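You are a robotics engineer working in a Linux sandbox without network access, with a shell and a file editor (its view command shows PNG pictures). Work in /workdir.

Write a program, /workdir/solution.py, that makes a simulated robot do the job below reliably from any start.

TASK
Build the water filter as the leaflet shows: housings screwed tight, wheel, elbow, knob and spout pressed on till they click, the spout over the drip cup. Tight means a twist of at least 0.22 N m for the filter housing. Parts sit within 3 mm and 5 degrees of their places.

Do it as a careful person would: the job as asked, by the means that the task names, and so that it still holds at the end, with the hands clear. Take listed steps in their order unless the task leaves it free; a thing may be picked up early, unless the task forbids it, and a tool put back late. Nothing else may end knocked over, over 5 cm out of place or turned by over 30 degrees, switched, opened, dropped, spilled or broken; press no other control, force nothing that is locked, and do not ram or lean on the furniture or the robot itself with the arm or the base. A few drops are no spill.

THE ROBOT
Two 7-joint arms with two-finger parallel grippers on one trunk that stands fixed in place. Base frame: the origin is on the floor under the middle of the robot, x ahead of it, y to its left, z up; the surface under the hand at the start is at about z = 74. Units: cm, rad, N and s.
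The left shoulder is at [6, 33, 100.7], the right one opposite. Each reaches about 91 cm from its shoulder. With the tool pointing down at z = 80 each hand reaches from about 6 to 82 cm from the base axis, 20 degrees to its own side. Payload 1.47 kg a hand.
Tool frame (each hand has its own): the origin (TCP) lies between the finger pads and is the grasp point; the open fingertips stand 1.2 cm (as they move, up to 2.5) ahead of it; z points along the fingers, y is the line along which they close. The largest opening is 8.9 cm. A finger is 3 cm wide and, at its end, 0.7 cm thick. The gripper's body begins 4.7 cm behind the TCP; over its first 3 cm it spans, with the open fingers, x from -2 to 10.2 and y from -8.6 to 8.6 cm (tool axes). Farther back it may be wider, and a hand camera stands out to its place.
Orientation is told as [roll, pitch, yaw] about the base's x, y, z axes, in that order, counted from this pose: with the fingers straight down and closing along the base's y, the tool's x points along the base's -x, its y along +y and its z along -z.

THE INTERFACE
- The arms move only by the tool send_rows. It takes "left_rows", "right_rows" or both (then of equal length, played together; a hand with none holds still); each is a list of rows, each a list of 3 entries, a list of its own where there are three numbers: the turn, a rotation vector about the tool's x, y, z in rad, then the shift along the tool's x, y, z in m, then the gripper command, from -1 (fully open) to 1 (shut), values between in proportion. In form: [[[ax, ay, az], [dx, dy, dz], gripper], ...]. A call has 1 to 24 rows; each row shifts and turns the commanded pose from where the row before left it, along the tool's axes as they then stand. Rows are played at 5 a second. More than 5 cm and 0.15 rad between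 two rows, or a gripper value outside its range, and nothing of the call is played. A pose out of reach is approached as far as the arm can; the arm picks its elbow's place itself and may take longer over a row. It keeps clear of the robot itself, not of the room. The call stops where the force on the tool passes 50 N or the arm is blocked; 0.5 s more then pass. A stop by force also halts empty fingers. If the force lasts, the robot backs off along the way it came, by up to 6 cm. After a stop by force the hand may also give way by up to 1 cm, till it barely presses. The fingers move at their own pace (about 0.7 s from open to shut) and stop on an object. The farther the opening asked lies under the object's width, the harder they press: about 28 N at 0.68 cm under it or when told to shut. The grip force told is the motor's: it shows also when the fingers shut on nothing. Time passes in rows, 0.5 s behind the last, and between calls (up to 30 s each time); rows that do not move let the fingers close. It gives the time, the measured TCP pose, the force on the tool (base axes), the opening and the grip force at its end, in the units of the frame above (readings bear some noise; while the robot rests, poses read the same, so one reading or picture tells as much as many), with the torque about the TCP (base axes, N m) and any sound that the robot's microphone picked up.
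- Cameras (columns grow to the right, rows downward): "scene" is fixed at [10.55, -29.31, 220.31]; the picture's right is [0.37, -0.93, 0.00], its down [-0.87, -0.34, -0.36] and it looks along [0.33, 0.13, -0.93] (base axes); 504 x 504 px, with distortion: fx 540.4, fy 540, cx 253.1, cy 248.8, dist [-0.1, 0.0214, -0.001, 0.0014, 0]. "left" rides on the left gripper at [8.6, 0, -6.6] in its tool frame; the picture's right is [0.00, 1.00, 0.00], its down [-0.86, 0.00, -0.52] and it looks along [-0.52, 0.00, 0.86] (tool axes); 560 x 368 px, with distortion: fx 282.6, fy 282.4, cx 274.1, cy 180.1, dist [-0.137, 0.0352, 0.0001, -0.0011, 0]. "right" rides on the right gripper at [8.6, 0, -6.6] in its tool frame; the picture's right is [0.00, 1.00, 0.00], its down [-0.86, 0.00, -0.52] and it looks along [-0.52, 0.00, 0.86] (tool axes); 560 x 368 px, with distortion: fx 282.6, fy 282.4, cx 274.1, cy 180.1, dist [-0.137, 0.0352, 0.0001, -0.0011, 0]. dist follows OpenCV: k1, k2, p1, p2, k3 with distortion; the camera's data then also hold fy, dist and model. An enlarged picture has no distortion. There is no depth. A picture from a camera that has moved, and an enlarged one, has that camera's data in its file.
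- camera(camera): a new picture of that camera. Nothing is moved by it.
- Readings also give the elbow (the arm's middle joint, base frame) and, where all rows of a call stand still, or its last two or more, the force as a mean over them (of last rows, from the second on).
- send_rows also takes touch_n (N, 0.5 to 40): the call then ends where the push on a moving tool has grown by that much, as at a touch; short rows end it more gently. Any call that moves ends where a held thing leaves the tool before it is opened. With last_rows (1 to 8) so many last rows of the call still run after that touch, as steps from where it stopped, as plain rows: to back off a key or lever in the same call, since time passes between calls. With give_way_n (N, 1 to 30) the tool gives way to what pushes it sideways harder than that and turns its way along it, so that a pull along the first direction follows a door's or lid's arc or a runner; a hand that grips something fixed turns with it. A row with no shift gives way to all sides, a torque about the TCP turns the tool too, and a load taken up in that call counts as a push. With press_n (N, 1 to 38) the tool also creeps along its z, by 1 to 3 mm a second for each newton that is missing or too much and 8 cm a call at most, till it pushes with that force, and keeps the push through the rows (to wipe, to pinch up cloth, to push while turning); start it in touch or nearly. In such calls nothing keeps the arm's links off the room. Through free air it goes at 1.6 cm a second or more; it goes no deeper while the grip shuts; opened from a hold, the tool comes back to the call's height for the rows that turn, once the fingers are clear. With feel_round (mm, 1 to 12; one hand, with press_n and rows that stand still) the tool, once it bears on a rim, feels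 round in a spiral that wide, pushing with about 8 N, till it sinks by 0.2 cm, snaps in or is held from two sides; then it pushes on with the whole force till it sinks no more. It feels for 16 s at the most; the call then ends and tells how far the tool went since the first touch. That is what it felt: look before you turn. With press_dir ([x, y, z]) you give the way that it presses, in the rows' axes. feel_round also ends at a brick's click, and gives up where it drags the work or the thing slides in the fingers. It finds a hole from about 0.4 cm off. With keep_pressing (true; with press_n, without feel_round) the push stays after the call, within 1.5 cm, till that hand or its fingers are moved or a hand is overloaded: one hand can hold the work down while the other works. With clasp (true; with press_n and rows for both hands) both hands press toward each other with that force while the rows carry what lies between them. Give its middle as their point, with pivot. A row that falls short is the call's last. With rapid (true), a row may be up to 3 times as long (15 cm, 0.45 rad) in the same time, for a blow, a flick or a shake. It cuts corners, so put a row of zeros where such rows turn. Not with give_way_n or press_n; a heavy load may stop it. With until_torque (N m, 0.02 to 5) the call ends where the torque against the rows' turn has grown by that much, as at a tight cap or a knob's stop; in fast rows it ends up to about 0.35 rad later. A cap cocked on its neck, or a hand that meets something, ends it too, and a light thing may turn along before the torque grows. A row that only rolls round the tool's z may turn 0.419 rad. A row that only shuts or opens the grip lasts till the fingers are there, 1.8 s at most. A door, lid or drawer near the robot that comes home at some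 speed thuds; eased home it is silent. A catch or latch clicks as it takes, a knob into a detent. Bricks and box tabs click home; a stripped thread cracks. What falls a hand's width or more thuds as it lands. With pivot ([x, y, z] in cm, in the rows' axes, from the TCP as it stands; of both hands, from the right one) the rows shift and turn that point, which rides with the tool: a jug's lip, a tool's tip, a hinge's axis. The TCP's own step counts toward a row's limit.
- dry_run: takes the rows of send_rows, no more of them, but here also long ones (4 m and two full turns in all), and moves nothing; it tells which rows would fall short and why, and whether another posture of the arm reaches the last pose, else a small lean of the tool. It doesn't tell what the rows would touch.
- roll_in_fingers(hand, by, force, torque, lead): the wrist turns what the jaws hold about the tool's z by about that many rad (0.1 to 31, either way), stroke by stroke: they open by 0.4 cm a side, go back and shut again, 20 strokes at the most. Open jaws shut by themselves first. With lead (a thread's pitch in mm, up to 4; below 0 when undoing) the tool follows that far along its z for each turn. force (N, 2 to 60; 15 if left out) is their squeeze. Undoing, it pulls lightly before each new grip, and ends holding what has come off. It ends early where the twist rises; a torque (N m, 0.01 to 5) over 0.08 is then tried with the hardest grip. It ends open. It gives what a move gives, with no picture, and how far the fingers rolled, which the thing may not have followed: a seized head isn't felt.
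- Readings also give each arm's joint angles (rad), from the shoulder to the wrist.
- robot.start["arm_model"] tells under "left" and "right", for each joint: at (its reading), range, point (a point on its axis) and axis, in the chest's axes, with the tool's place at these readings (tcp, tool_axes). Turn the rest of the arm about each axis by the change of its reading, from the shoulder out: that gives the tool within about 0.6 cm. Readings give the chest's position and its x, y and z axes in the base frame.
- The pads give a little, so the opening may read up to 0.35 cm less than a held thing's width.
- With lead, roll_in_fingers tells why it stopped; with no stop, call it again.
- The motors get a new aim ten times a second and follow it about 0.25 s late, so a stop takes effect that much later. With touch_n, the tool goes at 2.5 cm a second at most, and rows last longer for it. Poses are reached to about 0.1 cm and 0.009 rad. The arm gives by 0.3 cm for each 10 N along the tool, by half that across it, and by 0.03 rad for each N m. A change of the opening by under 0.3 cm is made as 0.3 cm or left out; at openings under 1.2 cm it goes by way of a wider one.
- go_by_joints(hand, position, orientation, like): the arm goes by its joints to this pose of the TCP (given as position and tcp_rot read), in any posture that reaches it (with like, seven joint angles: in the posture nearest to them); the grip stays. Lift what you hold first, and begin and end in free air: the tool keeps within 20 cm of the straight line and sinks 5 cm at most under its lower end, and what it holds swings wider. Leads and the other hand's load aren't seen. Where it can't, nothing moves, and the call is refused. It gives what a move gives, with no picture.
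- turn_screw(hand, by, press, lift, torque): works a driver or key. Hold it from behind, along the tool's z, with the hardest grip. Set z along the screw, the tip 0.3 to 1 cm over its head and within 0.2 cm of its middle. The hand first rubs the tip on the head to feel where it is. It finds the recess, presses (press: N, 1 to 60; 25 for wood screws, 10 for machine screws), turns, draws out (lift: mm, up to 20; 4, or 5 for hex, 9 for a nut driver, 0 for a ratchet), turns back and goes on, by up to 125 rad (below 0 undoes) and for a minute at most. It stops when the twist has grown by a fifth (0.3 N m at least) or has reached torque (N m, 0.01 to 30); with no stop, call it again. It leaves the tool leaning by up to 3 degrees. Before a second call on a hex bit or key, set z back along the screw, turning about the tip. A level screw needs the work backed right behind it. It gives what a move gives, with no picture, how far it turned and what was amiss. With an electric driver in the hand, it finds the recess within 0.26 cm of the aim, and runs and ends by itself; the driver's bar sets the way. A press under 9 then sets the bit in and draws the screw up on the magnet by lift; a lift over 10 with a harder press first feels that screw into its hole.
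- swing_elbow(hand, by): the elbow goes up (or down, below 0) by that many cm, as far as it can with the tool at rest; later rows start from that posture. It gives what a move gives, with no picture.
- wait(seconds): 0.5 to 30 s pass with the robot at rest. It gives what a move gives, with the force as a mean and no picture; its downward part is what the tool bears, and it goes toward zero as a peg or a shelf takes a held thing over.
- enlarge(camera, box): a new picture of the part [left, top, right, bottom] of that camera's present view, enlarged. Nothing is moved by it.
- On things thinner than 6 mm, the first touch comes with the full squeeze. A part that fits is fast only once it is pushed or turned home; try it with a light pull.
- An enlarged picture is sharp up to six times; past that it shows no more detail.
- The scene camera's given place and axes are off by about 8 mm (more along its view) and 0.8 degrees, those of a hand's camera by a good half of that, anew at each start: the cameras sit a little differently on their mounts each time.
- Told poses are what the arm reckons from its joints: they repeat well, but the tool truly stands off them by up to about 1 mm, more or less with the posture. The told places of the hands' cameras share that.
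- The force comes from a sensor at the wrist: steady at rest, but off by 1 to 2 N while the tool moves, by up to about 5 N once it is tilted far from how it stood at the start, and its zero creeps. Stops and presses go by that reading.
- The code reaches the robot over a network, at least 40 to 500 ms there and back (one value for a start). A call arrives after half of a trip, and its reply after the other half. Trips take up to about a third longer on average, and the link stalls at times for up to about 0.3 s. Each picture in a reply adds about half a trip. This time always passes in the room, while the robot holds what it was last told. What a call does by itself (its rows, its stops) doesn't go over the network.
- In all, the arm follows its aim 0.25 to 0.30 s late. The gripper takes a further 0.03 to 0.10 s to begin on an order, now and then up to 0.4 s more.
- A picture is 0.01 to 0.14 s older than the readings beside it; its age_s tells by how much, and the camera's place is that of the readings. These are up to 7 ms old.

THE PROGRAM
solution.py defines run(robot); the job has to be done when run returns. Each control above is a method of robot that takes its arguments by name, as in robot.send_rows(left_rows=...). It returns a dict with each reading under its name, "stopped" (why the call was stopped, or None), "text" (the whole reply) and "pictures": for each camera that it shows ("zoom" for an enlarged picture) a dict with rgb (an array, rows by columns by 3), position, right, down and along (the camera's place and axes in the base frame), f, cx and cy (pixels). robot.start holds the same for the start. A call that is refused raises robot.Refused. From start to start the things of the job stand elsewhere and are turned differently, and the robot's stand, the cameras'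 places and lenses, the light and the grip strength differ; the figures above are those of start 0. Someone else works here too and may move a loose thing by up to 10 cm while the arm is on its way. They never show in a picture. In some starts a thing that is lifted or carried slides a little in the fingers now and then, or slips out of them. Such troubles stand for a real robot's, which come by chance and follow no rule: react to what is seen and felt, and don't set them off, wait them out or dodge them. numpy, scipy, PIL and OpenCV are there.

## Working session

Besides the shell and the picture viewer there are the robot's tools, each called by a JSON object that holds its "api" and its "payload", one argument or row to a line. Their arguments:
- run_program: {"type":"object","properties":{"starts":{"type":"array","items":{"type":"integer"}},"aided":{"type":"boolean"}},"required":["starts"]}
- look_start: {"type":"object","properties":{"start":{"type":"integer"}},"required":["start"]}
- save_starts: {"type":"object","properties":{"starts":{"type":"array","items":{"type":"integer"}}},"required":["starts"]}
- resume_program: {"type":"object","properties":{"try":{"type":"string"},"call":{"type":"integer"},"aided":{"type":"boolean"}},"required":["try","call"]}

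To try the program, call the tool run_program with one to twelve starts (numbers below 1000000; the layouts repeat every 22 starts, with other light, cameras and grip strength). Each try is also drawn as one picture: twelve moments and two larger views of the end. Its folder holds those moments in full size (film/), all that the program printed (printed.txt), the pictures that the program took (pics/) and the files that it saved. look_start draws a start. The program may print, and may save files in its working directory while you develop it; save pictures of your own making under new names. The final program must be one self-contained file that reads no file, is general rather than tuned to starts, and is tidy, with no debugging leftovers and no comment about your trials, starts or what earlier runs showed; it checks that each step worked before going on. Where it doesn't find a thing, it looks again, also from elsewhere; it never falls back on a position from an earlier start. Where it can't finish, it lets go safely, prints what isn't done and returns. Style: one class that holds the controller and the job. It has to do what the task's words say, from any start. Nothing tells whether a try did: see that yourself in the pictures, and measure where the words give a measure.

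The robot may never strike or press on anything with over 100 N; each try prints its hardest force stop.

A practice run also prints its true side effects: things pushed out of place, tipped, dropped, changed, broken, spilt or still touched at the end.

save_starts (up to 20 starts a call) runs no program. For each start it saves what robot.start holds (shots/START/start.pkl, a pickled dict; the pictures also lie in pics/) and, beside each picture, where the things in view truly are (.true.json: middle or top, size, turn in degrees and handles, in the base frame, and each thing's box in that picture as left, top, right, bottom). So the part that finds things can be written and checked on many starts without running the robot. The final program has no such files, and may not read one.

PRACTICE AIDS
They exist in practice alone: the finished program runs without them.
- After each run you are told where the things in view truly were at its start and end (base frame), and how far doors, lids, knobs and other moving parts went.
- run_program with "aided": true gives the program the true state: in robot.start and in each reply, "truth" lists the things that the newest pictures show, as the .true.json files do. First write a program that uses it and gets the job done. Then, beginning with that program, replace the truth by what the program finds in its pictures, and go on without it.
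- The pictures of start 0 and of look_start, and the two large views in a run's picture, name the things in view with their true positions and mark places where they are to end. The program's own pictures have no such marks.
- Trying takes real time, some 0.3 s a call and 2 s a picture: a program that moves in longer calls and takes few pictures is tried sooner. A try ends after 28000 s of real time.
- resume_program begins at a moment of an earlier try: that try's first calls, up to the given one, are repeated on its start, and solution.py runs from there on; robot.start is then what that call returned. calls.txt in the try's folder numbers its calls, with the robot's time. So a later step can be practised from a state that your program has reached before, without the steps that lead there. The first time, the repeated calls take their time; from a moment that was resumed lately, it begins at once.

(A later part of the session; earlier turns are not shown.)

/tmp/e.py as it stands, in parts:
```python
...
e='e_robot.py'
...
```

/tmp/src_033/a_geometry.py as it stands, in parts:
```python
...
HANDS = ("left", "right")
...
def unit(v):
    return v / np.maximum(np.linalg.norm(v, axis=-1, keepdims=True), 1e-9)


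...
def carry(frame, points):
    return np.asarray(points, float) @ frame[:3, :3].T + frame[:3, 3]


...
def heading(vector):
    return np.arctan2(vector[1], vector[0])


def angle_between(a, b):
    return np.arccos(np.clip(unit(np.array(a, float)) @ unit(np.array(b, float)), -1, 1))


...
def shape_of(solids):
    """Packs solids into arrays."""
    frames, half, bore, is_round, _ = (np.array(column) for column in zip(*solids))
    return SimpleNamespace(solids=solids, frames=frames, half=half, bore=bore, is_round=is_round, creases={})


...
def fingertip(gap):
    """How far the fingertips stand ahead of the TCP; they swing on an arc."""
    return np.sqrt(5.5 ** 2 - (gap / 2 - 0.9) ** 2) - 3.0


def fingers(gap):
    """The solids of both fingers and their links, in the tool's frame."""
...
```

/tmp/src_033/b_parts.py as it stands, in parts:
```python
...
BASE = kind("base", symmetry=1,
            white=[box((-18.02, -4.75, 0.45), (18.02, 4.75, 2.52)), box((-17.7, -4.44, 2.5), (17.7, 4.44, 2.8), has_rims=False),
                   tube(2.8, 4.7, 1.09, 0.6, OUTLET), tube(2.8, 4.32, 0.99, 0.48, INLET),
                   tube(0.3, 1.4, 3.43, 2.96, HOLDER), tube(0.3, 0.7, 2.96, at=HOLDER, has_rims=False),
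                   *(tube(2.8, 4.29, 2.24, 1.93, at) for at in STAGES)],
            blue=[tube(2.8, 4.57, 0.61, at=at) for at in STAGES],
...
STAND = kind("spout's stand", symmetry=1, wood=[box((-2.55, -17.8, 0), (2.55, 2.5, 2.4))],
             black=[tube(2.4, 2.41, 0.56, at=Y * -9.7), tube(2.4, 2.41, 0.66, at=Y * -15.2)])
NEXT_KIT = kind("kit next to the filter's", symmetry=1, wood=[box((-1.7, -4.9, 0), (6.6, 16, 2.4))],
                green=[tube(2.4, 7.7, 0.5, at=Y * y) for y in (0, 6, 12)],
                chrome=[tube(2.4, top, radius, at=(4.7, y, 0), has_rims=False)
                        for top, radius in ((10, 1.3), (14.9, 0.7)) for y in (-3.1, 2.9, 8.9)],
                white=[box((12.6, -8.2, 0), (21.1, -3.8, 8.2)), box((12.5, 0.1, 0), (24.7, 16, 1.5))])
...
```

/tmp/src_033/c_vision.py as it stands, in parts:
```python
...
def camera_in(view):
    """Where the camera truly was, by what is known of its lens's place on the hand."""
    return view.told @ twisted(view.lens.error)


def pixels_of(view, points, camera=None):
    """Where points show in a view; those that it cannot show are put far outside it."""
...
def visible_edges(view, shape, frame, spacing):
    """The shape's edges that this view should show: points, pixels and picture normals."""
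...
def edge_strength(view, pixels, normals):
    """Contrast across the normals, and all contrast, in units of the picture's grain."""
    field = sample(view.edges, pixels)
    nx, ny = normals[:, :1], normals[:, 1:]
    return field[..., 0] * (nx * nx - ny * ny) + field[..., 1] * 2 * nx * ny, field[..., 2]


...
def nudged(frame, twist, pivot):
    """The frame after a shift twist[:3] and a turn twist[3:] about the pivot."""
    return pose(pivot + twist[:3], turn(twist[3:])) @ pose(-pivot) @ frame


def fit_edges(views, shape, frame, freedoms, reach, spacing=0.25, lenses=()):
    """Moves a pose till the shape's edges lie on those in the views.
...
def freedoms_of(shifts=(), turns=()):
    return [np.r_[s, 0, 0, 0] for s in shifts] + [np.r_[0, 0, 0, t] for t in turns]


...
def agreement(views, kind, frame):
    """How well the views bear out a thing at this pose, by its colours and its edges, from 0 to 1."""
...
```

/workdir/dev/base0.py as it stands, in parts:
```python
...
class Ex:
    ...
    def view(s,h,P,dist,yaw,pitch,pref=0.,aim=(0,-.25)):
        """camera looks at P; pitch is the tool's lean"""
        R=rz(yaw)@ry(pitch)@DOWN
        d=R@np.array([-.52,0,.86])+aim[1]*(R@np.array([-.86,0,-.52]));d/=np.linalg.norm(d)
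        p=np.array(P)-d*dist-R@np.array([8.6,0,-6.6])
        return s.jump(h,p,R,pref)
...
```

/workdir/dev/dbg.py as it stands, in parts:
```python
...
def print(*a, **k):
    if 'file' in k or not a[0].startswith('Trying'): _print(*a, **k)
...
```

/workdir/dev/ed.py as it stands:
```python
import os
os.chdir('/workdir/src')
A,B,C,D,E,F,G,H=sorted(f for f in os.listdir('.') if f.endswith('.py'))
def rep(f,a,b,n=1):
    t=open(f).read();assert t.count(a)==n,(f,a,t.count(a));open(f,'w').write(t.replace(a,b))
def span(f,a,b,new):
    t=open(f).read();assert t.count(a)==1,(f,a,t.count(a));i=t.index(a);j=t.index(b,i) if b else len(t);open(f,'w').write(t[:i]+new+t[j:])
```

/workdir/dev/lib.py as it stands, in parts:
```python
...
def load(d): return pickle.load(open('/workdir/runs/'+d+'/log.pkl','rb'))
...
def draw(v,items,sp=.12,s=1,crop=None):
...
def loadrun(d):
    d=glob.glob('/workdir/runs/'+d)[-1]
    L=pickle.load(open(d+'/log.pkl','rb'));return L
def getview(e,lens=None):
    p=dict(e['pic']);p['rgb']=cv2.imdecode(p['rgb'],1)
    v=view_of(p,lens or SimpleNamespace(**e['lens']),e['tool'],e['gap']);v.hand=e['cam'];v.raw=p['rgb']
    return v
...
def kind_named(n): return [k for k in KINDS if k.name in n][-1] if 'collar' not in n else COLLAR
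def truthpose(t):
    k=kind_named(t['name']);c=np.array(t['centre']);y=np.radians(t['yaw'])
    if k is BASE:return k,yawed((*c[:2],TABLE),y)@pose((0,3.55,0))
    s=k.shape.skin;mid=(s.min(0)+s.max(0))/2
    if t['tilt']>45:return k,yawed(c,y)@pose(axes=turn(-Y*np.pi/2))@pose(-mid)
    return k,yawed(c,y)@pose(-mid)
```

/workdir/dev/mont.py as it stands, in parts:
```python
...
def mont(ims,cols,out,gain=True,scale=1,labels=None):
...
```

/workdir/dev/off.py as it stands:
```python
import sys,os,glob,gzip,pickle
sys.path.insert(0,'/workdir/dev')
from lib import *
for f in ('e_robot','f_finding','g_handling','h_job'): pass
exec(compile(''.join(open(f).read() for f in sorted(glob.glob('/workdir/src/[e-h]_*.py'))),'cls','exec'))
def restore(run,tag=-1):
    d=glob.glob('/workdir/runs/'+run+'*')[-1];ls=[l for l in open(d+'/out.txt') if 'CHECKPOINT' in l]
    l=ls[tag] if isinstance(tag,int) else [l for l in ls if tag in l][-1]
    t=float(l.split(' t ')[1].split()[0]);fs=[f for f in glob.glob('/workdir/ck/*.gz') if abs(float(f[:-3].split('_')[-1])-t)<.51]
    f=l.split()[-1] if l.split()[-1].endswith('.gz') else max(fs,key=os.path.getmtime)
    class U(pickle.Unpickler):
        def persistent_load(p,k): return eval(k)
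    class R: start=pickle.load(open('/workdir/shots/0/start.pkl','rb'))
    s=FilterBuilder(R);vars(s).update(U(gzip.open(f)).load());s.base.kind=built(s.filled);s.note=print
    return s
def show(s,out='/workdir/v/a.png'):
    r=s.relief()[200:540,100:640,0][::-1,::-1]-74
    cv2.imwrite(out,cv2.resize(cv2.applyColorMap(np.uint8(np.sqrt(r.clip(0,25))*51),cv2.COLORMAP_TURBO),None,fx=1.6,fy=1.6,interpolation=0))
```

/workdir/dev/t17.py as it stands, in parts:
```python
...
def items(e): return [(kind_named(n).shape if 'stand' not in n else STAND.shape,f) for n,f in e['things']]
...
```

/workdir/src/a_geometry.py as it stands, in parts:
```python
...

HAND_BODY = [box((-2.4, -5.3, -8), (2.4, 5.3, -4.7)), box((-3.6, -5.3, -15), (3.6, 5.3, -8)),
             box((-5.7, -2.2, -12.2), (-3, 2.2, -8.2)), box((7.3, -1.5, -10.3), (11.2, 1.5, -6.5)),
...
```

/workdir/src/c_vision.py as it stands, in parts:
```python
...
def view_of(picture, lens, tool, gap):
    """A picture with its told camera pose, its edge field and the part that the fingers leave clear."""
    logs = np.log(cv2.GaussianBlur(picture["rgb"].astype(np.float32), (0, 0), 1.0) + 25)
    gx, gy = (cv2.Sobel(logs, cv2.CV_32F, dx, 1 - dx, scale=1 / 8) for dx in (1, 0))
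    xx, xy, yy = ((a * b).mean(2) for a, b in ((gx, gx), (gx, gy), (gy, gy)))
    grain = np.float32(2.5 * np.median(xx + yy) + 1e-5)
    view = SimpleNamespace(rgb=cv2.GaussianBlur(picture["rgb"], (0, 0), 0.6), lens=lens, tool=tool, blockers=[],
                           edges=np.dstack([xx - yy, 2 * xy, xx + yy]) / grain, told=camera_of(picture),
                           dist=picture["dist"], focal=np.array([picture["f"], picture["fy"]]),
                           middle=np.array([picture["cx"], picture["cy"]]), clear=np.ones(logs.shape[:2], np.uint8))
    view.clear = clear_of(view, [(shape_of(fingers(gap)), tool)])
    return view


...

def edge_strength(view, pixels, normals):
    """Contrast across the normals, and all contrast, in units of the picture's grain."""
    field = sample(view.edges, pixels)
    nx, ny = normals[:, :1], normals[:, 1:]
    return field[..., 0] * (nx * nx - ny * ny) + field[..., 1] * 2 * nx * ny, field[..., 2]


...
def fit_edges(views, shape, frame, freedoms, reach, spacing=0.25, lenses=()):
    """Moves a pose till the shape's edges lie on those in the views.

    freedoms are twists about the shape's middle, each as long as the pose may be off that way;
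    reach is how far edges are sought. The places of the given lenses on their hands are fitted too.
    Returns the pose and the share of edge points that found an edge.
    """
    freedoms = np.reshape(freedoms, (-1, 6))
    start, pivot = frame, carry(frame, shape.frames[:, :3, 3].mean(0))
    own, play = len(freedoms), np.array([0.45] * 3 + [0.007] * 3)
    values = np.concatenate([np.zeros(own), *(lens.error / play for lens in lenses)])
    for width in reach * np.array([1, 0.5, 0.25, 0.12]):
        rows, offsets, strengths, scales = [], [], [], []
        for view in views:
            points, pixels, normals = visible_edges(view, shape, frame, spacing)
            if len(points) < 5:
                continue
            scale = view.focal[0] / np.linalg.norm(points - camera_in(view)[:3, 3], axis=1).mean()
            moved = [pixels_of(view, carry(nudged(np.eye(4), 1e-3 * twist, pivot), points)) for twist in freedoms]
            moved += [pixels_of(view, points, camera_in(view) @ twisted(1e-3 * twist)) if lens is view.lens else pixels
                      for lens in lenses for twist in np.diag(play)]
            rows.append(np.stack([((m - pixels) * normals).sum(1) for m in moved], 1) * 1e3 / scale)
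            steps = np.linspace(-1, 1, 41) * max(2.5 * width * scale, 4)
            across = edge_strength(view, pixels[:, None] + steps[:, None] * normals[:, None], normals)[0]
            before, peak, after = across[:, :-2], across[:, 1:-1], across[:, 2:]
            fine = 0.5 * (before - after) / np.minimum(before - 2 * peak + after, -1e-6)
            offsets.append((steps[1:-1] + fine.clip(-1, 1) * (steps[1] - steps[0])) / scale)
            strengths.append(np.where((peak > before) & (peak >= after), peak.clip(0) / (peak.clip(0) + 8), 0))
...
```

```bash
cd /workdir && grep -H lenses runs/033_start*/out.txt | sed 's/runs.033_//;s/out.txt//' | cut -c1-150; grep -e found -e refit -e FALLEN runs/033_start40/out.txt | head -60 | cut -c1-200
```

```text
start22/:    lenses [ 0.2   0.03  0.18 -0.11  0.11 -0.07] [-0.09 -0.01  0.18 -0.12 -0.05 -0.02]
start22/:    lenses [ 0.23 -0.    0.16 -0.13  0.1  -0.07] [-0.12 -0.06  0.17 -0.15 -0.03 -0.03]
start24/:    lenses [ 0.06  0.1  -0.46 -0.02 -0.08 -0.02] [-0.25  0.35  0.15  0.02  0.12  0.07]
start24/:    lenses [ 0.07  0.2  -0.45  0.04 -0.09 -0.01] [-0.36  0.22  0.18 -0.04  0.17  0.06]
start26/:    lenses [-0.01  0.02 -0.19  0.12 -0.1   0.01] [ 0.18  0.09 -0.08  0.14  0.   -0.03]
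start26/:    lenses [-0.   -0.03 -0.17  0.09 -0.11  0.01] [ 0.15  0.06 -0.06  0.13  0.02 -0.03]
start27/:    lenses [ 0.25  0.28  0.76 -0.06  0.03 -0.04] [-0.24 -0.03  0.17 -0.14  0.02  0.04]
start27/:    lenses [ 0.2   0.31  0.73 -0.05  0.05 -0.04] [-0.24 -0.05  0.18 -0.14  0.02  0.02]
start28/:    lenses [ 0.25 -0.1  -0.72 -0.07 -0.08 -0.13] [ 0.1  -0.3  -0.06  0.05  0.05  0.02]
start28/:    lenses [ 0.01 -0.15 -0.79 -0.08  0.06 -0.13] [ 0.21 -0.29 -0.01  0.03  0.04  0.01]
start38/:    lenses [-0.32  0.2   0.84 -0.11 -0.06  0.12] [ 0.11  0.25  0.52  0.13  0.15 -0.08]
start38/:    lenses [-0.14  0.08  0.82 -0.18 -0.15  0.09] [ 0.05  0.3   0.54  0.15  0.18 -0.09]
start39/:    lenses [-0.   -0.34 -0.05  0.11  0.    0.23] [ 0.39 -0.45 -0.99 -0.24  0.1   0.02]
start39/:    lenses [ 0.02 -0.38 -0.02  0.1  -0.01  0.23] [ 0.42 -0.51 -0.97 -0.26  0.09  0.02]
start40/:    lenses [-0.09 -0.13 -0.   -0.04  0.14 -0.08] [ 0.49 -0.23  0.96 -0.01  0.13 -0.12]
start40/:    lenses [-0.21 -0.09 -0.07 -0.02  0.2  -0.07] [ 0.5  -0.19  0.99  0.01  0.14 -0.12]
    found top bar (76.2 -17.1 74.0) up 1.0 s 0.74
    found sealing ring (49.9 27.0 75.2) up 1.0 s 0.82 (51.8 20.0 75.2) up 1.0 s 0.80 (53.8 12.8 75.2) up 1.0 s 0.80
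    found cartridge cap (43.8 -52.0 74.0) up 1.0 s 0.80 (47.9 -18.0 74.0) up 1.0 s 0.80 (55.7 -53.0 74.0) up 1.0 s 0.76
    found mineral cartridge (87.4 15.0 74.0) up 1.0 s 0.59
    found knob (77.3 -29.8 74.0) up 1.0 s 0.70
    found wheel (81.7 -45.6 74.0) up 1.0 s 0.78
    found filter housing (68.8 19.1 76.8) up 0.0 s 0.63 (69.5 14.0 76.8) up 0.0 s 0.60 (41.5 20.2 76.8) up 0.0 s 0.56
    found drip cup (42.7 -35.9 74.0) up 1.0 s 0.82
    found sediment cartridge (49.5 -8.0 74.0) up 1.0 s 0.78 (81.7 -32.2 75.8) up 0.0 s 0.46 (56.4 -39.4 75.8) up 0.0 s 0.34
    found carbon cartridge (73.5 23.6 74.0) up 1.0 s 0.81
    found drip grid (54.9 -41.4 74.0) up 1.0 s 0.81
    found spout collar (86.1 -39.0 74.0) up 1.0 s 0.85
    found elbow (73.7 -33.9 74.9) up 0.0 s 0.47
    found spout (71.8 -52.3 74.6) up 1.0 s 0.66 (71.8 -52.5 74.6) up 1.0 s 0.33
    found elbow (73.7 -33.9 74.9) up 0.0 s 0.46
    refit base [-0.07  0.03  0.  ] 0.65
    refit top bar [-0.03 -0.05  0.  ] 0.8
    refit sealing ring [-0.32  0.17  0.  ] 0.78
    refit sealing ring [-0.21  0.02  0.  ] 0.8
    refit sealing ring [ 0.07 -0.11  0.  ] 0.78
    refit cartridge cap [-0.05  0.13  0.  ] 0.76
    refit cartridge cap [-0.06  0.    0.  ] 0.78
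    refit cartridge cap [-0.03  0.08  0.  ] 0.74
    refit mineral cartridge [0.09 0.01 0.  ] 0.65
    refit knob [-0.04  0.01  0.  ] 0.71
    refit wheel [-0.05  0.03  0.  ] 0.78
    refit filter housing [-0.02  0.03  0.  ] 0.65
    refit filter housing [ 0.21 -0.06  0.  ] 0.57
    refit filter housing [-0.06  0.07  0.  ] 0.6
    refit drip cup [-0.03  0.02  0.  ] 0.83
    refit sediment cartridge [ 0.01 -0.02  0.  ] 0.8
    refit carbon cartridge [ 0.02 -0.    0.  ] 0.81
    refit drip grid [ 0.01 -0.    0.  ] 0.81
    refit spout collar [-0.07  0.    0.  ] 0.79
    refit spout [ 0.   -0.13  0.  ] 0.6
    refit elbow [-0.05  0.08  0.  ] 0.41
    found elbow (69.7 53.3 74.9) up 0.0 s 0.55 (73.6 -33.9 74.9) up 0.0 s 0.41 (83.5 -16.0 75.1) up 1.0 s 0.34
    FALLEN elbow [70.44 55.83 76.13] tilt 144.0 0.55 flat False reach 3
    refit sealing ring [ 0.21 -0.18  0.  ] 0.89
    refit base [ 0.02 -0.27  0.  ] 0.68
    refit base [0.02 0.01 0.  ] 0.7
    refit base [0.   0.01 0.  ] 0.68
    refit base [ 0.   -0.04  0.  ] 0.7
    refit base [-0.01  0.02  0.  ] 0.68
    refit base [-0.   -0.01  0.  ] 0.7
    refit base [-0.08  0.26  0.  ] 0.69
    refit top bar [-0.16  0.18  0.  ] 0.74
    refit sealing ring [-0.06  0.21  0.  ] 0.28
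    refit sealing ring [ 0.07 -0.18  0.  ] 0.83
    refit sealing ring [-0.25  0.03  0.  ] 0.81
    refit cartridge cap [-0.06 -0.47  0.  ] 0.53
    refit cartridge cap [-0.01 -0.04  0.  ] 0.68
    refit cartridge cap [-0.1  -0.37  0.  ] 0.56
    refit mineral cartridge [-0.27 -0.11  0.  ] 0.6
    refit knob [-0.08  0.11  0.  ] 0.6
    refit wheel [-0.09  0.26  0.  ] 0.55
    refit filter housing [-0.15 -0.03  0.  ] 0.6
    refit filter housing [-0.31  0.02  0.  ] 0.65
    refit filter housing [-0.13 -0.2   0.  ] 0.57
    refit drip cup [ 0.24 -0.16  0.  ] 0.68
```

```bash
cd /workdir/dev && cat > d1.py <<'EOF'
from off import *
import re
for run in sys.argv[1:]:
  L=loadrun(run)['pics']
  txt=open(glob.glob('/workdir/runs/'+run)[0]+'/out.txt').read()
  parts=txt.split('lenses');out=[]
  for p in parts[:2]:
    idx=[int(i) for i in re.findall(r'pic (\d+) ',p)][-4:]
    out+=['%s%4.0f/%2.0f'%(L[i]['cam'][0],np.degrees(heading(L[i]['tool'][:3,1])),np.degrees(angle_between(L[i]['pic']['along'],-Z))) for i in idx]
  b=[t for t in L[idx[-1]]['truth'] if 'base' in t['name']][0];B=truthpose(b)[1];f=L[idx[-1]+1]['things'][0][1]
  print(run[-2:],*out,'| base err',(f-B)[:2,3].round(2))
EOF
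python d1.py 033_start{22,24,26,27,28,38,39,40} 031_start{22,23,24,25,26,27,28,29}
```

```text
22 r -45/ 6 r  90/46 l-135/ 6 l  90/46 l-180/ 6 l  90/46 r -45/ 6 r-136/44 | base err [-0.05  0.05]
24 l-135/ 6 l  90/46 r -45/ 6 r  90/46 r -45/ 6 r-135/44 l-135/ 6 l -45/44 | base err [0.07 0.06]
26 r -45/ 6 r  90/46 l-135/ 6 l  90/46 l-135/ 6 l -45/44 r -45/ 6 r-135/44 | base err [-0.04  0.06]
27 l 180/ 6 l  90/46 r -45/ 6 r  90/46 r -45/ 6 r-135/44 l 180/ 6 l -90/44 | base err [-0.04  0.09]
28 l-135/ 6 l  90/46 r -45/ 6 r  90/46 r -45/ 6 r-135/44 l-135/ 6 l -45/44 | base err [-0.   -0.06]
38 r -45/ 6 r  90/46 l-135/ 6 l  90/46 l-135/ 6 l -45/44 r -45/ 6 r-135/44 | base err [ 0.12 -0.02]
39 r -45/ 6 r  90/46 l-135/ 6 l  90/46 l-180/ 6 l  90/46 r -45/ 6 r-135/44 | base err [-0.02  0.06]
40 r -45/ 6 r  90/46 l-135/ 5 l  90/46 l-180/ 6 l  90/46 r -45/ 6 r-135/44 | base err [0.23 0.06]
22 r -45/ 6 r  90/46 l-135/ 6 l  90/46 l-180/ 6 l  90/46 r -45/ 6 r-135/44 | base err [-0.05  0.04]
23 r -45/ 6 r  90/46 l-135/ 6 l  90/46 l-180/ 6 l  90/46 r -45/ 6 r-135/44 | base err [-0.09  0.08]
24 l-135/ 6 l  90/46 r -45/ 6 r  90/46 r -45/ 6 r-135/44 l-135/ 6 l -45/44 | base err [0.07 0.07]
25 l-135/ 6 l  90/46 r -45/ 6 r  90/46 r   0/ 6 r  90/46 l-135/ 5 l -45/44 | base err [-0.   0.1]
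26 r -45/ 6 r  90/46 l-135/ 6 l  90/46 l-135/ 6 l -45/44 r -45/ 6 r-135/44 | base err [-0.04  0.07]
27 l-180/ 6 l  90/46 r -45/ 6 r  90/46 r -45/ 6 r-135/44 l-180/ 6 l -90/44 | base err [-0.03  0.08]
28 l-135/ 6 l  90/46 r -45/ 6 r  90/46 r -45/ 6 r-135/44 l-135/ 6 l -45/44 | base err [-0.03  0.03]
29 l-135/ 6 l  90/46 r -45/ 6 r  90/46 r -45/ 6 r-135/44 l-135/ 6 l -45/44 | base err [-0.04  0.11]
```

```bash
cd /workdir/dev && cat > d1.py <<'EOF'
from off import *
import re
run=sys.argv[1]
L=loadrun(run)['pics']
txt=open(glob.glob('/workdir/runs/'+run)[0]+'/out.txt').read()
parts=txt.split('lenses');n1=int(re.findall(r'pic (\d+) ',parts[0])[-1]);n2=int(re.findall(r'pic (\d+) ',parts[1])[-1])
ls={h:SimpleNamespace(**[e for e in L[n2+1:] if e['cam']==h][0]['lens']) for h in HANDS}
vs=[getview(e,ls[e['cam']]) for e in L[:n2+1]]
ths=L[n2+1]['things'];f=ths[0][1]
for v in vs:v.blockers=[((STAND if 'stand' in n else NEXT_KIT if 'next' in n else kind_named(n)).shape,g) for n,g in ths[1:]]
B=truthpose([t for t in L[n2]['truth'] if 'base' in t['name']][0])[1]
def rep(tag,f):
    print(tag,(f-B)[:2,3].round(2),*[(l.error*[1,1,1,20,20,20]).round(2) for l in ls.values()],'\n   ',' '.join('%s%.2f'%(v.hand[0],agreement([v],BASE,f)) for v in vs))
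rep('run',f)
fr=freedoms_of([X,Y],[Z*.03])
for k in range(3):
    for r in (.8,.3,.15): f,sh=fit_edges(vs,BASE.shape,f,fr,r,.4,list(ls.values()))
    rep('again %.3f'%sh,f)
f=B.copy()
for l in ls.values():l.error=np.zeros(6)
for r in (.8,.3,.15): f,sh=fit_edges(vs,BASE.shape,f,freedoms_of([X*.01,Y*.01],[Z*.03]),r,.4,list(ls.values()))
rep('true %.3f'%sh,f)
for r in (.3,.15): f,sh=fit_edges(vs,BASE.shape,f,fr,r,.4,list(ls.values()))
rep('free %.3f'%sh,f)
mont([draw(v,[(BASE.shape,f)],.3) for v in vs[-4:]],2,'/workdir/v/a.png',labels=range(4))
EOF
python d1.py 033_start40
```

```text
run [0.23 0.06] [-0.21 -0.09 -0.07 -0.02  0.2  -0.07] [ 0.5  -0.19  0.99  0.01  0.14 -0.12] 
    r0.79 r0.82 r0.73 r0.78 l0.80 l0.68 l0.00 l0.00 r0.73 r0.83 r0.72 l0.77 l0.69 l0.83 l0.58 r0.85 r0.80
again 0.420 [0.23 0.06] [-0.21 -0.09 -0.07 -0.02  0.2  -0.07] [ 0.5  -0.19  0.98  0.01  0.13 -0.12] 
    r0.79 r0.82 r0.73 r0.78 l0.80 l0.68 l0.00 l0.00 r0.73 r0.83 r0.72 l0.77 l0.69 l0.83 l0.58 r0.85 r0.80
again 0.420 [0.23 0.06] [-0.21 -0.09 -0.07 -0.02  0.2  -0.07] [ 0.5  -0.19  0.98  0.01  0.14 -0.12] 
    r0.79 r0.82 r0.73 r0.78 l0.80 l0.68 l0.00 l0.00 r0.73 r0.83 r0.72 l0.77 l0.69 l0.83 l0.58 r0.85 r0.80
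again 0.420 [0.23 0.06] [-0.21 -0.09 -0.07 -0.02  0.2  -0.07] [ 0.5  -0.19  0.98  0.01  0.13 -0.12] 
    r0.79 r0.82 r0.73 r0.78 l0.80 l0.68 l0.00 l0.00 r0.73 r0.83 r0.72 l0.77 l0.69 l0.83 l0.58 r0.85 r0.80
true 0.410 [0.19 0.05] [-0.14 -0.05 -0.04 -0.01  0.17 -0.05] [ 0.5  -0.15  0.97  0.03  0.13 -0.13] 
    r0.79 r0.83 r0.73 r0.77 l0.80 l0.68 l0.00 l0.00 r0.73 r0.83 r0.71 l0.77 l0.70 l0.83 l0.65 r0.85 r0.79
free 0.420 [0.23 0.06] [-0.21 -0.09 -0.07 -0.02  0.2  -0.07] [ 0.5  -0.19  0.98  0.01  0.13 -0.12] 
    r0.79 r0.82 r0.73 r0.78 l0.80 l0.68 l0.00 l0.00 r0.73 r0.83 r0.72 l0.77 l0.69 l0.83 l0.58 r0.85 r0.80
```

```bash
cd /workdir/dev && cat > d1.py <<'EOF'
from off import *
import re
ims=[]
for run,i in (('033_start27',16),('033_start24',21),('033_start40',30),('033_start27',61)):
    e=loadrun(run)['pics'][i];v=getview(e);v.clear[:]=1;v.blockers=[]
    im=draw(v,[(shape_of(fingers(e['gap'])),e['tool'])],.12,3);print(e['gap'])
    ims.append(im[190*3:368*3,80*3:480*3][:, :1200])
mont(ims[1:],1,'/workdir/v/a.png',labels=range(4))
EOF
python d1.py
```

```text
3.37
3.43
3.35
7.89
```

View /workdir/v/a.png

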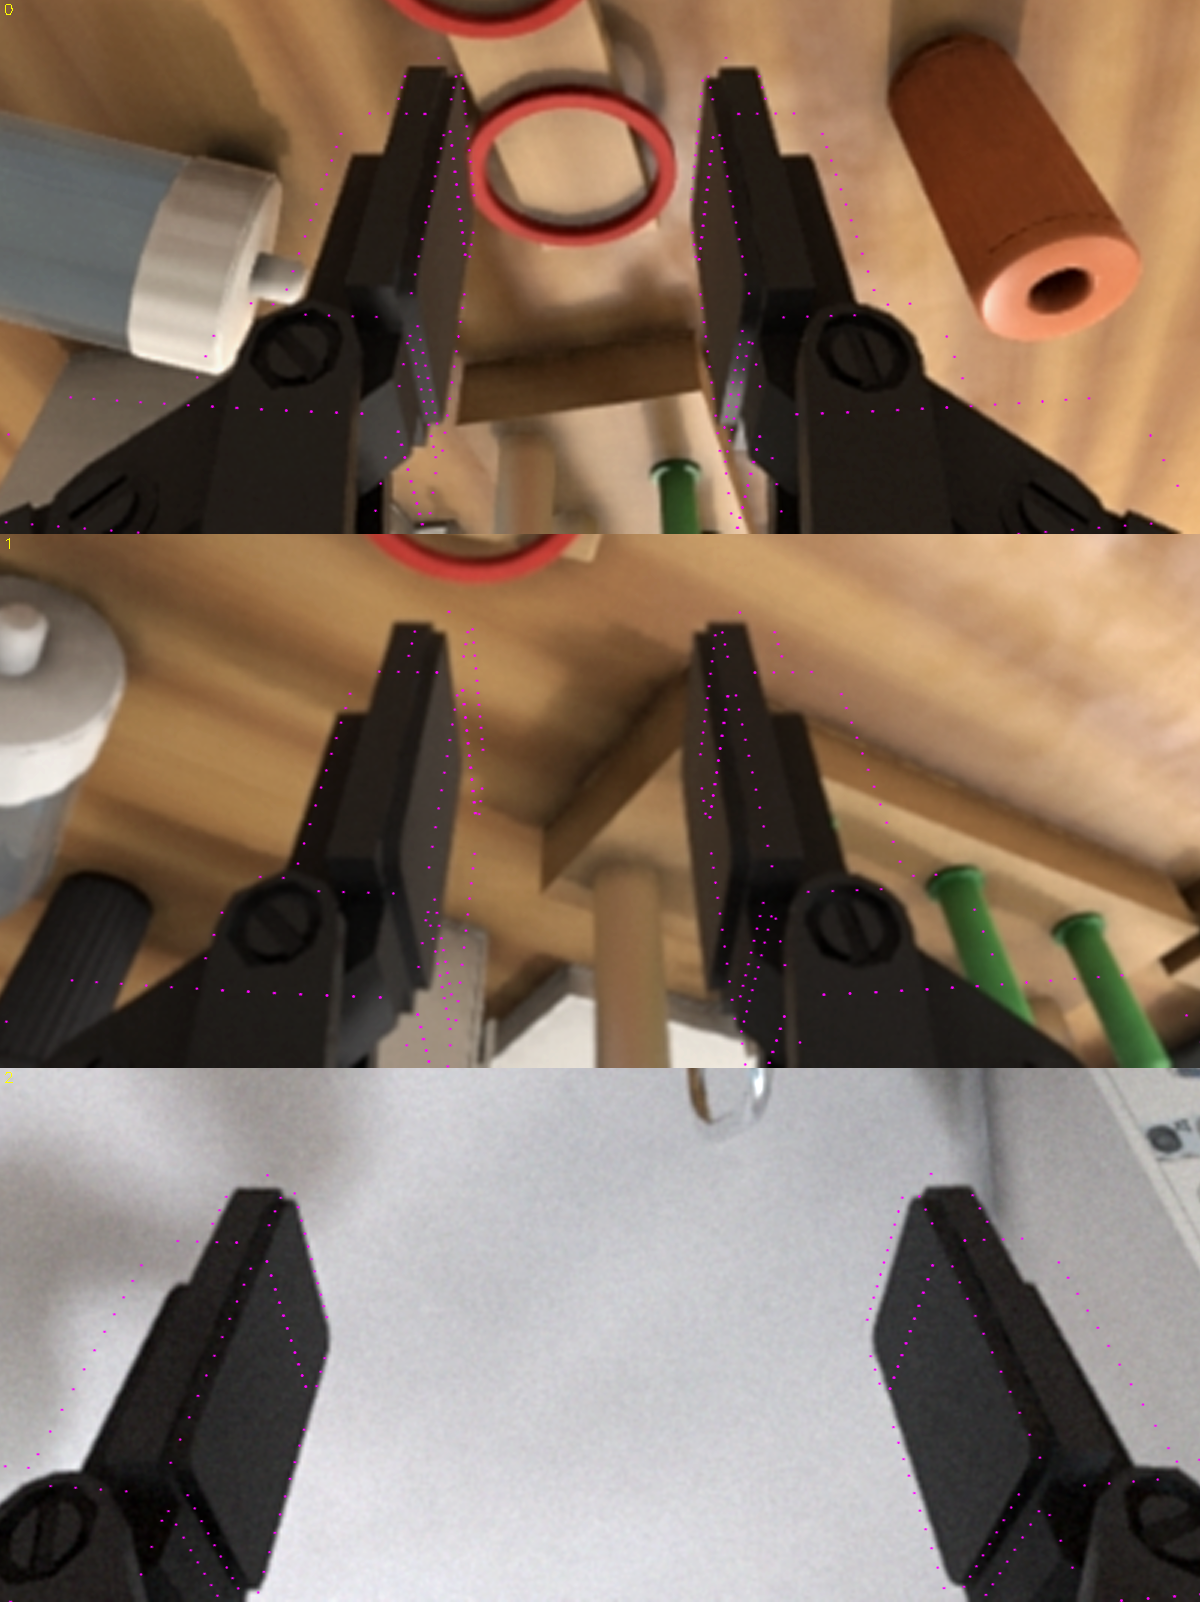

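```bash
cd /workdir/dev && cat > fin.py <<'EOF'
from off import *
import re
runs=['033_start%d'%n for n in (22,24,26,27,28,38,39,40)]+['031_start%d'%n for n in (23,25,29)]+['032_start%d'%n for n in range(30,36)]
D={}
for run in runs:
    LL=loadrun(run);L=LL['pics']
    txt=open(glob.glob('/workdir/runs/'+run)[0]+'/out.txt').read()
    parts=txt.split('lenses');n1=int(re.findall(r'pic (\d+) ',parts[0])[-1]);n2=int(re.findall(r'pic (\d+) ',parts[1])[-1])
    ls={h:[e for e in L[n2+1:] if e['cam']==h][0]['lens'] for h in HANDS}
    b=[t for e in L[:n2+1] for t in e['truth'] if 'base' in t['name']][-1]
    D[run]=dict(L=[{k:v for k,v in e.items() if k not in('lens',)} for e in L[:n2+2]],ls=ls,n1=n1,B=truthpose(b)[1])
pickle.dump(D,open('fin.pkl','wb'))
EOF
python fin.py; cat > d1.py <<'EOF'
from off import *
D=pickle.load(open('fin.pkl','rb'))
tip=fingertip(8.88);p=4.44;print(tip)
lines={'padtip':((1.1,p,tip-.1),(-1.1,p,tip-.1)),'padfar':((-1.45,p,tip-.5),(-1.45,p,tip-3.2)),'outer':((1.5,p+.7,tip-.2),(1.5,p+.7,tip-1.3)),'tip':((1.5,p+.3,tip),(1.5,p+.6,tip)),'padnear':((1.45,p,tip-.5),(1.45,p,tip-3.2))}
R=[]
for run,d in D.items():
  for h in HANDS:
    lens=SimpleNamespace(**d['ls'][h]);vs=[getview(e,lens) for e in d['L'][:-1] if e['cam']==h];row=[]
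    for name,(a,b) in lines.items():
      for sd in (1,-1):
        tot=0
        for v in vs:
            P=carry(v.tool,np.linspace(a,b,12)*[1,sd,1]);u=pixels_of(v,P);n=unit(u[-1]-u[0])[::-1]*[1,-1]*sd
            sc=v.focal[0]/((P.mean(0)-camera_in(v)[:3,3])@camera_in(v)[:3,2]);st=np.linspace(-.4,.4,81)
            s=edge_strength(v,u[:,None]+st[:,None]*sc*n,np.tile(n,(12,1)))[0].clip(0);tot=tot+np.sqrt(s).mean(0)
        row.append(st[tot.argmax()])
    R.append(row);print(run[-2:],h[0],np.array(row))
R=np.array(R);print(list(lines));print(np.median(R,0));print(R.std(0))
EOF
python d1.py
```

```text
1.2093229859444135
22 l [ 0.04 -0.01  0.05 -0.01  0.09  0.02 -0.07 -0.07  0.07  0.23]
22 r [ 0.02  0.03  0.01  0.02  0.04  0.05 -0.1  -0.11  0.02  0.23]
24 l [ 0.01 -0.01  0.    0.02  0.02  0.01 -0.11 -0.07  0.02  0.24]
24 r [ 0.    0.    0.04  0.05  0.07  0.06 -0.04 -0.03  0.04  0.29]
26 l [ 0.06  0.02  0.04 -0.01  0.06  0.   -0.11 -0.13  0.04  0.22]
26 r [ 0.03  0.    0.02  0.    0.04  0.02 -0.1  -0.09  0.04  0.22]
27 l [ 0.05  0.03  0.01 -0.01  0.03  0.   -0.14 -0.14  0.24  0.21]
27 r [ 0.05 -0.03  0.09 -0.02  0.1   0.02 -0.05 -0.06  0.1   0.23]
28 l [-0.02  0.    0.    0.03  0.04  0.05 -0.05 -0.04  0.01  0.24]
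28 r [ 0.13 -0.1   0.11 -0.12  0.08 -0.11 -0.14 -0.14  0.06  0.11]
38 l [ 0.03 -0.04  0.08  0.02  0.12  0.07  0.02  0.01  0.32  0.26]
38 r [ 0.01 -0.03  0.05  0.    0.09  0.04 -0.01 -0.03  0.04  0.23]
39 l [-0.02  0.03 -0.02  0.04  0.01  0.04 -0.09 -0.09 -0.01  0.03]
39 r [ 0.04 -0.02  0.06  0.01  0.07  0.03 -0.06 -0.05  0.07  0.24]
40 l [-0.26  0.23 -0.27  0.25 -0.24  0.22 -0.1  -0.1   0.33  0.23]
40 r [-0.11 -0.1   0.01  0.03  0.05  0.06  0.09  0.06  0.02  0.26]
23 l [ 0.06 -0.01  0.01 -0.02  0.    0.   -0.13 -0.12  0.18 -0.02]
23 r [ 0.    0.01  0.01  0.03  0.02  0.04 -0.11 -0.11  0.02  0.25]
25 l [-0.03  0.06 -0.03  0.11  0.03  0.13 -0.09 -0.09  0.22  0.34]
25 r [ 0.02 -0.03  0.05 -0.02  0.03  0.01 -0.09 -0.07  0.23  0.22]
29 l [ 0.    0.06 -0.03  0.05  0.    0.03 -0.12 -0.13  0.19  0.27]
29 r [-0.01  0.04 -0.01  0.05  0.01  0.07 -0.07 -0.08  0.    0.27]
30 l [ 0.03  0.07  0.02  0.02  0.04  0.06 -0.12 -0.13  0.26  0.26]
30 r [-0.05  0.09 -0.02  0.12  0.03  0.17  0.   -0.02 -0.01  0.37]
31 l [ 0.02  0.01  0.05  0.03  0.06  0.03 -0.06 -0.07  0.28  0.26]
31 r [-0.01  0.04 -0.06 -0.03 -0.07 -0.03 -0.19 -0.21 -0.1   0.19]
32 l [ 0.04  0.    0.04  0.    0.09  0.04 -0.08 -0.08  0.28  0.24]
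32 r [ 0.05 -0.02  0.08 -0.01  0.11  0.   -0.05 -0.08  0.3   0.2 ]
33 l [ 0.04  0.01  0.04 -0.02  0.01 -0.02 -0.12 -0.13  0.05  0.2 ]
33 r [-0.01  0.03 -0.02  0.02  0.    0.05 -0.1  -0.1   0.    0.23]
34 l [-0.03  0.08 -0.07  0.08 -0.04  0.08 -0.11 -0.09  0.16  0.3 ]
34 r [ 0.12 -0.05  0.12 -0.05  0.16  0.   -0.11 -0.09  0.15  0.14]
35 l [-0.09  0.03 -0.02  0.1   0.    0.11  0.01  0.01 -0.01  0.34]
35 r [ 0.06 -0.03  0.06  0.03  0.1   0.08  0.02 -0.01  0.06  0.26]
['padtip', 'padfar', 'outer', 'tip', 'padnear']
[ 0.02   0.005  0.015  0.02   0.04   0.04  -0.09  -0.085  0.06   0.235]
[0.067 0.057 0.066 0.06  0.067 0.057 0.056 0.052 0.115 0.075]
```

```bash
cd /workdir/dev && cat > e1.py <<'EOF'
from ed import *
rep(A,'''HAND_BODY = [''','''FINGER_OUTLINE = np.vstack([np.linspace(*ends, 16) for ends in (  # from the middle of the pad's end
    ((1.1, -0.01, -0.1), (-1.1, -0.01, -0.1)), ((-1.45, -0.02, -0.5), (-1.45, -0.02, -3.2)),
    ((1.5, 0.66, -0.2), (1.5, 0.66, -1.3)), ((1.5, 0.3, -0.17), (1.5, 0.55, -0.17)))])
HAND_BODY = [''')
rep(C,'''def edge_strength(''','''def finger_edges(view):
    """The outlines of both fingertips in a view: points, pixels and picture normals."""
    points = FINGER_OUTLINE + (0, view.gap / 2, fingertip(view.gap))
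    points = carry(view.tool, np.vstack([points, points * (1, -1, 1)]))
    pixels = pixels_of(view, points)
    return points, pixels, unit(np.gradient(pixels.reshape(8, -1, 2), axis=1)).reshape(-1, 2)[:, ::-1] * [1, -1]


def edge_strength(''')
rep(C,'lens=lens, tool=tool, blockers=[],','lens=lens, tool=tool, gap=gap, blockers=[],')
rep(C,'''    reach is how far edges are sought. The places of the given lenses on their hands are fitted too.
''','''    reach is how far edges are sought. The places of the given lenses on their hands are fitted too,
    and once they are near, to the fingers as well.
''')
rep(C,'''        for view in views:
            points, pixels, normals = visible_edges(view, shape, frame, spacing)
            if len(points) < 5:''','''        for view, on_fingers in product(views, (False, True) if lenses and reach < 0.5 else [False]):
            points, pixels, normals = finger_edges(view) if on_fingers else visible_edges(view, shape, frame, spacing)
            if len(points) < 5:''')
rep(C,'''            moved = [pixels_of(view, carry(nudged(np.eye(4), 1e-3 * twist, pivot), points)) for twist in freedoms]
''','''            moved = [pixels if on_fingers else pixels_of(view, carry(nudged(np.eye(4), 1e-3 * twist, pivot), points))
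                     for twist in freedoms]
''')
EOF
python e1.py; cat > d2.py <<'EOF'
from off import *
D=pickle.load(open('fin.pkl','rb'));RR=[]
def res(vs):
    tot=0;st=np.linspace(-.3,.3,121)
    for v in vs:
        P,u,n=finger_edges(v);sc=v.focal[0]/((P-camera_in(v)[:3,3])@camera_in(v)[:3,2])
        tot=tot+np.sqrt(edge_strength(v,u[:,None]+(st[None,:]*sc[:,None])[...,None]*n[:,None],n)[0].clip(0))
    return st[tot.reshape(8,16,-1).mean(1).argmax(1)]*np.repeat([1,-1],4)
old=[]
for run,d in D.items():
    ls={h:SimpleNamespace(**d['ls'][h]) for h in HANDS};L=d['L'];vs=[getview(e,ls[e['cam']]) for e in L[:-1]]
    ths=L[-1]['things'];f0=ths[0][1];e0=[l.error.copy() for l in ls.values()]
    old+=[res([v for v in vs if v.hand==h]) for h in HANDS]
    if len(sys.argv)<2:continue
    for l in ls.values():l.error=np.zeros(6)
    f=[e for e in L if e['things']][0]['things'][0][1]
    for k,n in enumerate((d['n1']+1,len(vs))):
        for v in vs:v.blockers=[((STAND if 'stand' in n else NEXT_KIT if 'next' in n else kind_named(n)).shape,g) for n,g in ths[1:]]*k
        for r in (.8,.3,.15)[k:]: f,sh=fit_edges(vs[:n],BASE.shape,f,freedoms_of([X,Y],[Z*.03]),r,.4,list(ls.values()))
    r=[res([v for v in vs if v.hand==h]) for h in HANDS];RR+=r
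    print(run[-2:],(f0-d['B'])[:2,3].round(2),(f-d['B'])[:2,3].round(2),'res',np.abs(r).max(1),'d',*[((l.error-e)*[1,1,1,20,20,20]).round(2) for l,e in zip(ls.values(),e0)],'%.2f'%np.mean([agreement([v],BASE,f) for v in vs[-4:]]),flush=True)
print('old',np.median(old,0),np.std(old,0))
if RR:print('new',np.median(RR,0),np.std(RR,0))
EOF
python d2.py
```

```text
old [0.025 0.03  0.07  0.018 0.015 0.035 0.07  0.03 ] [0.069 0.067 0.068 0.056 0.055 0.059 0.056 0.05 ]
```

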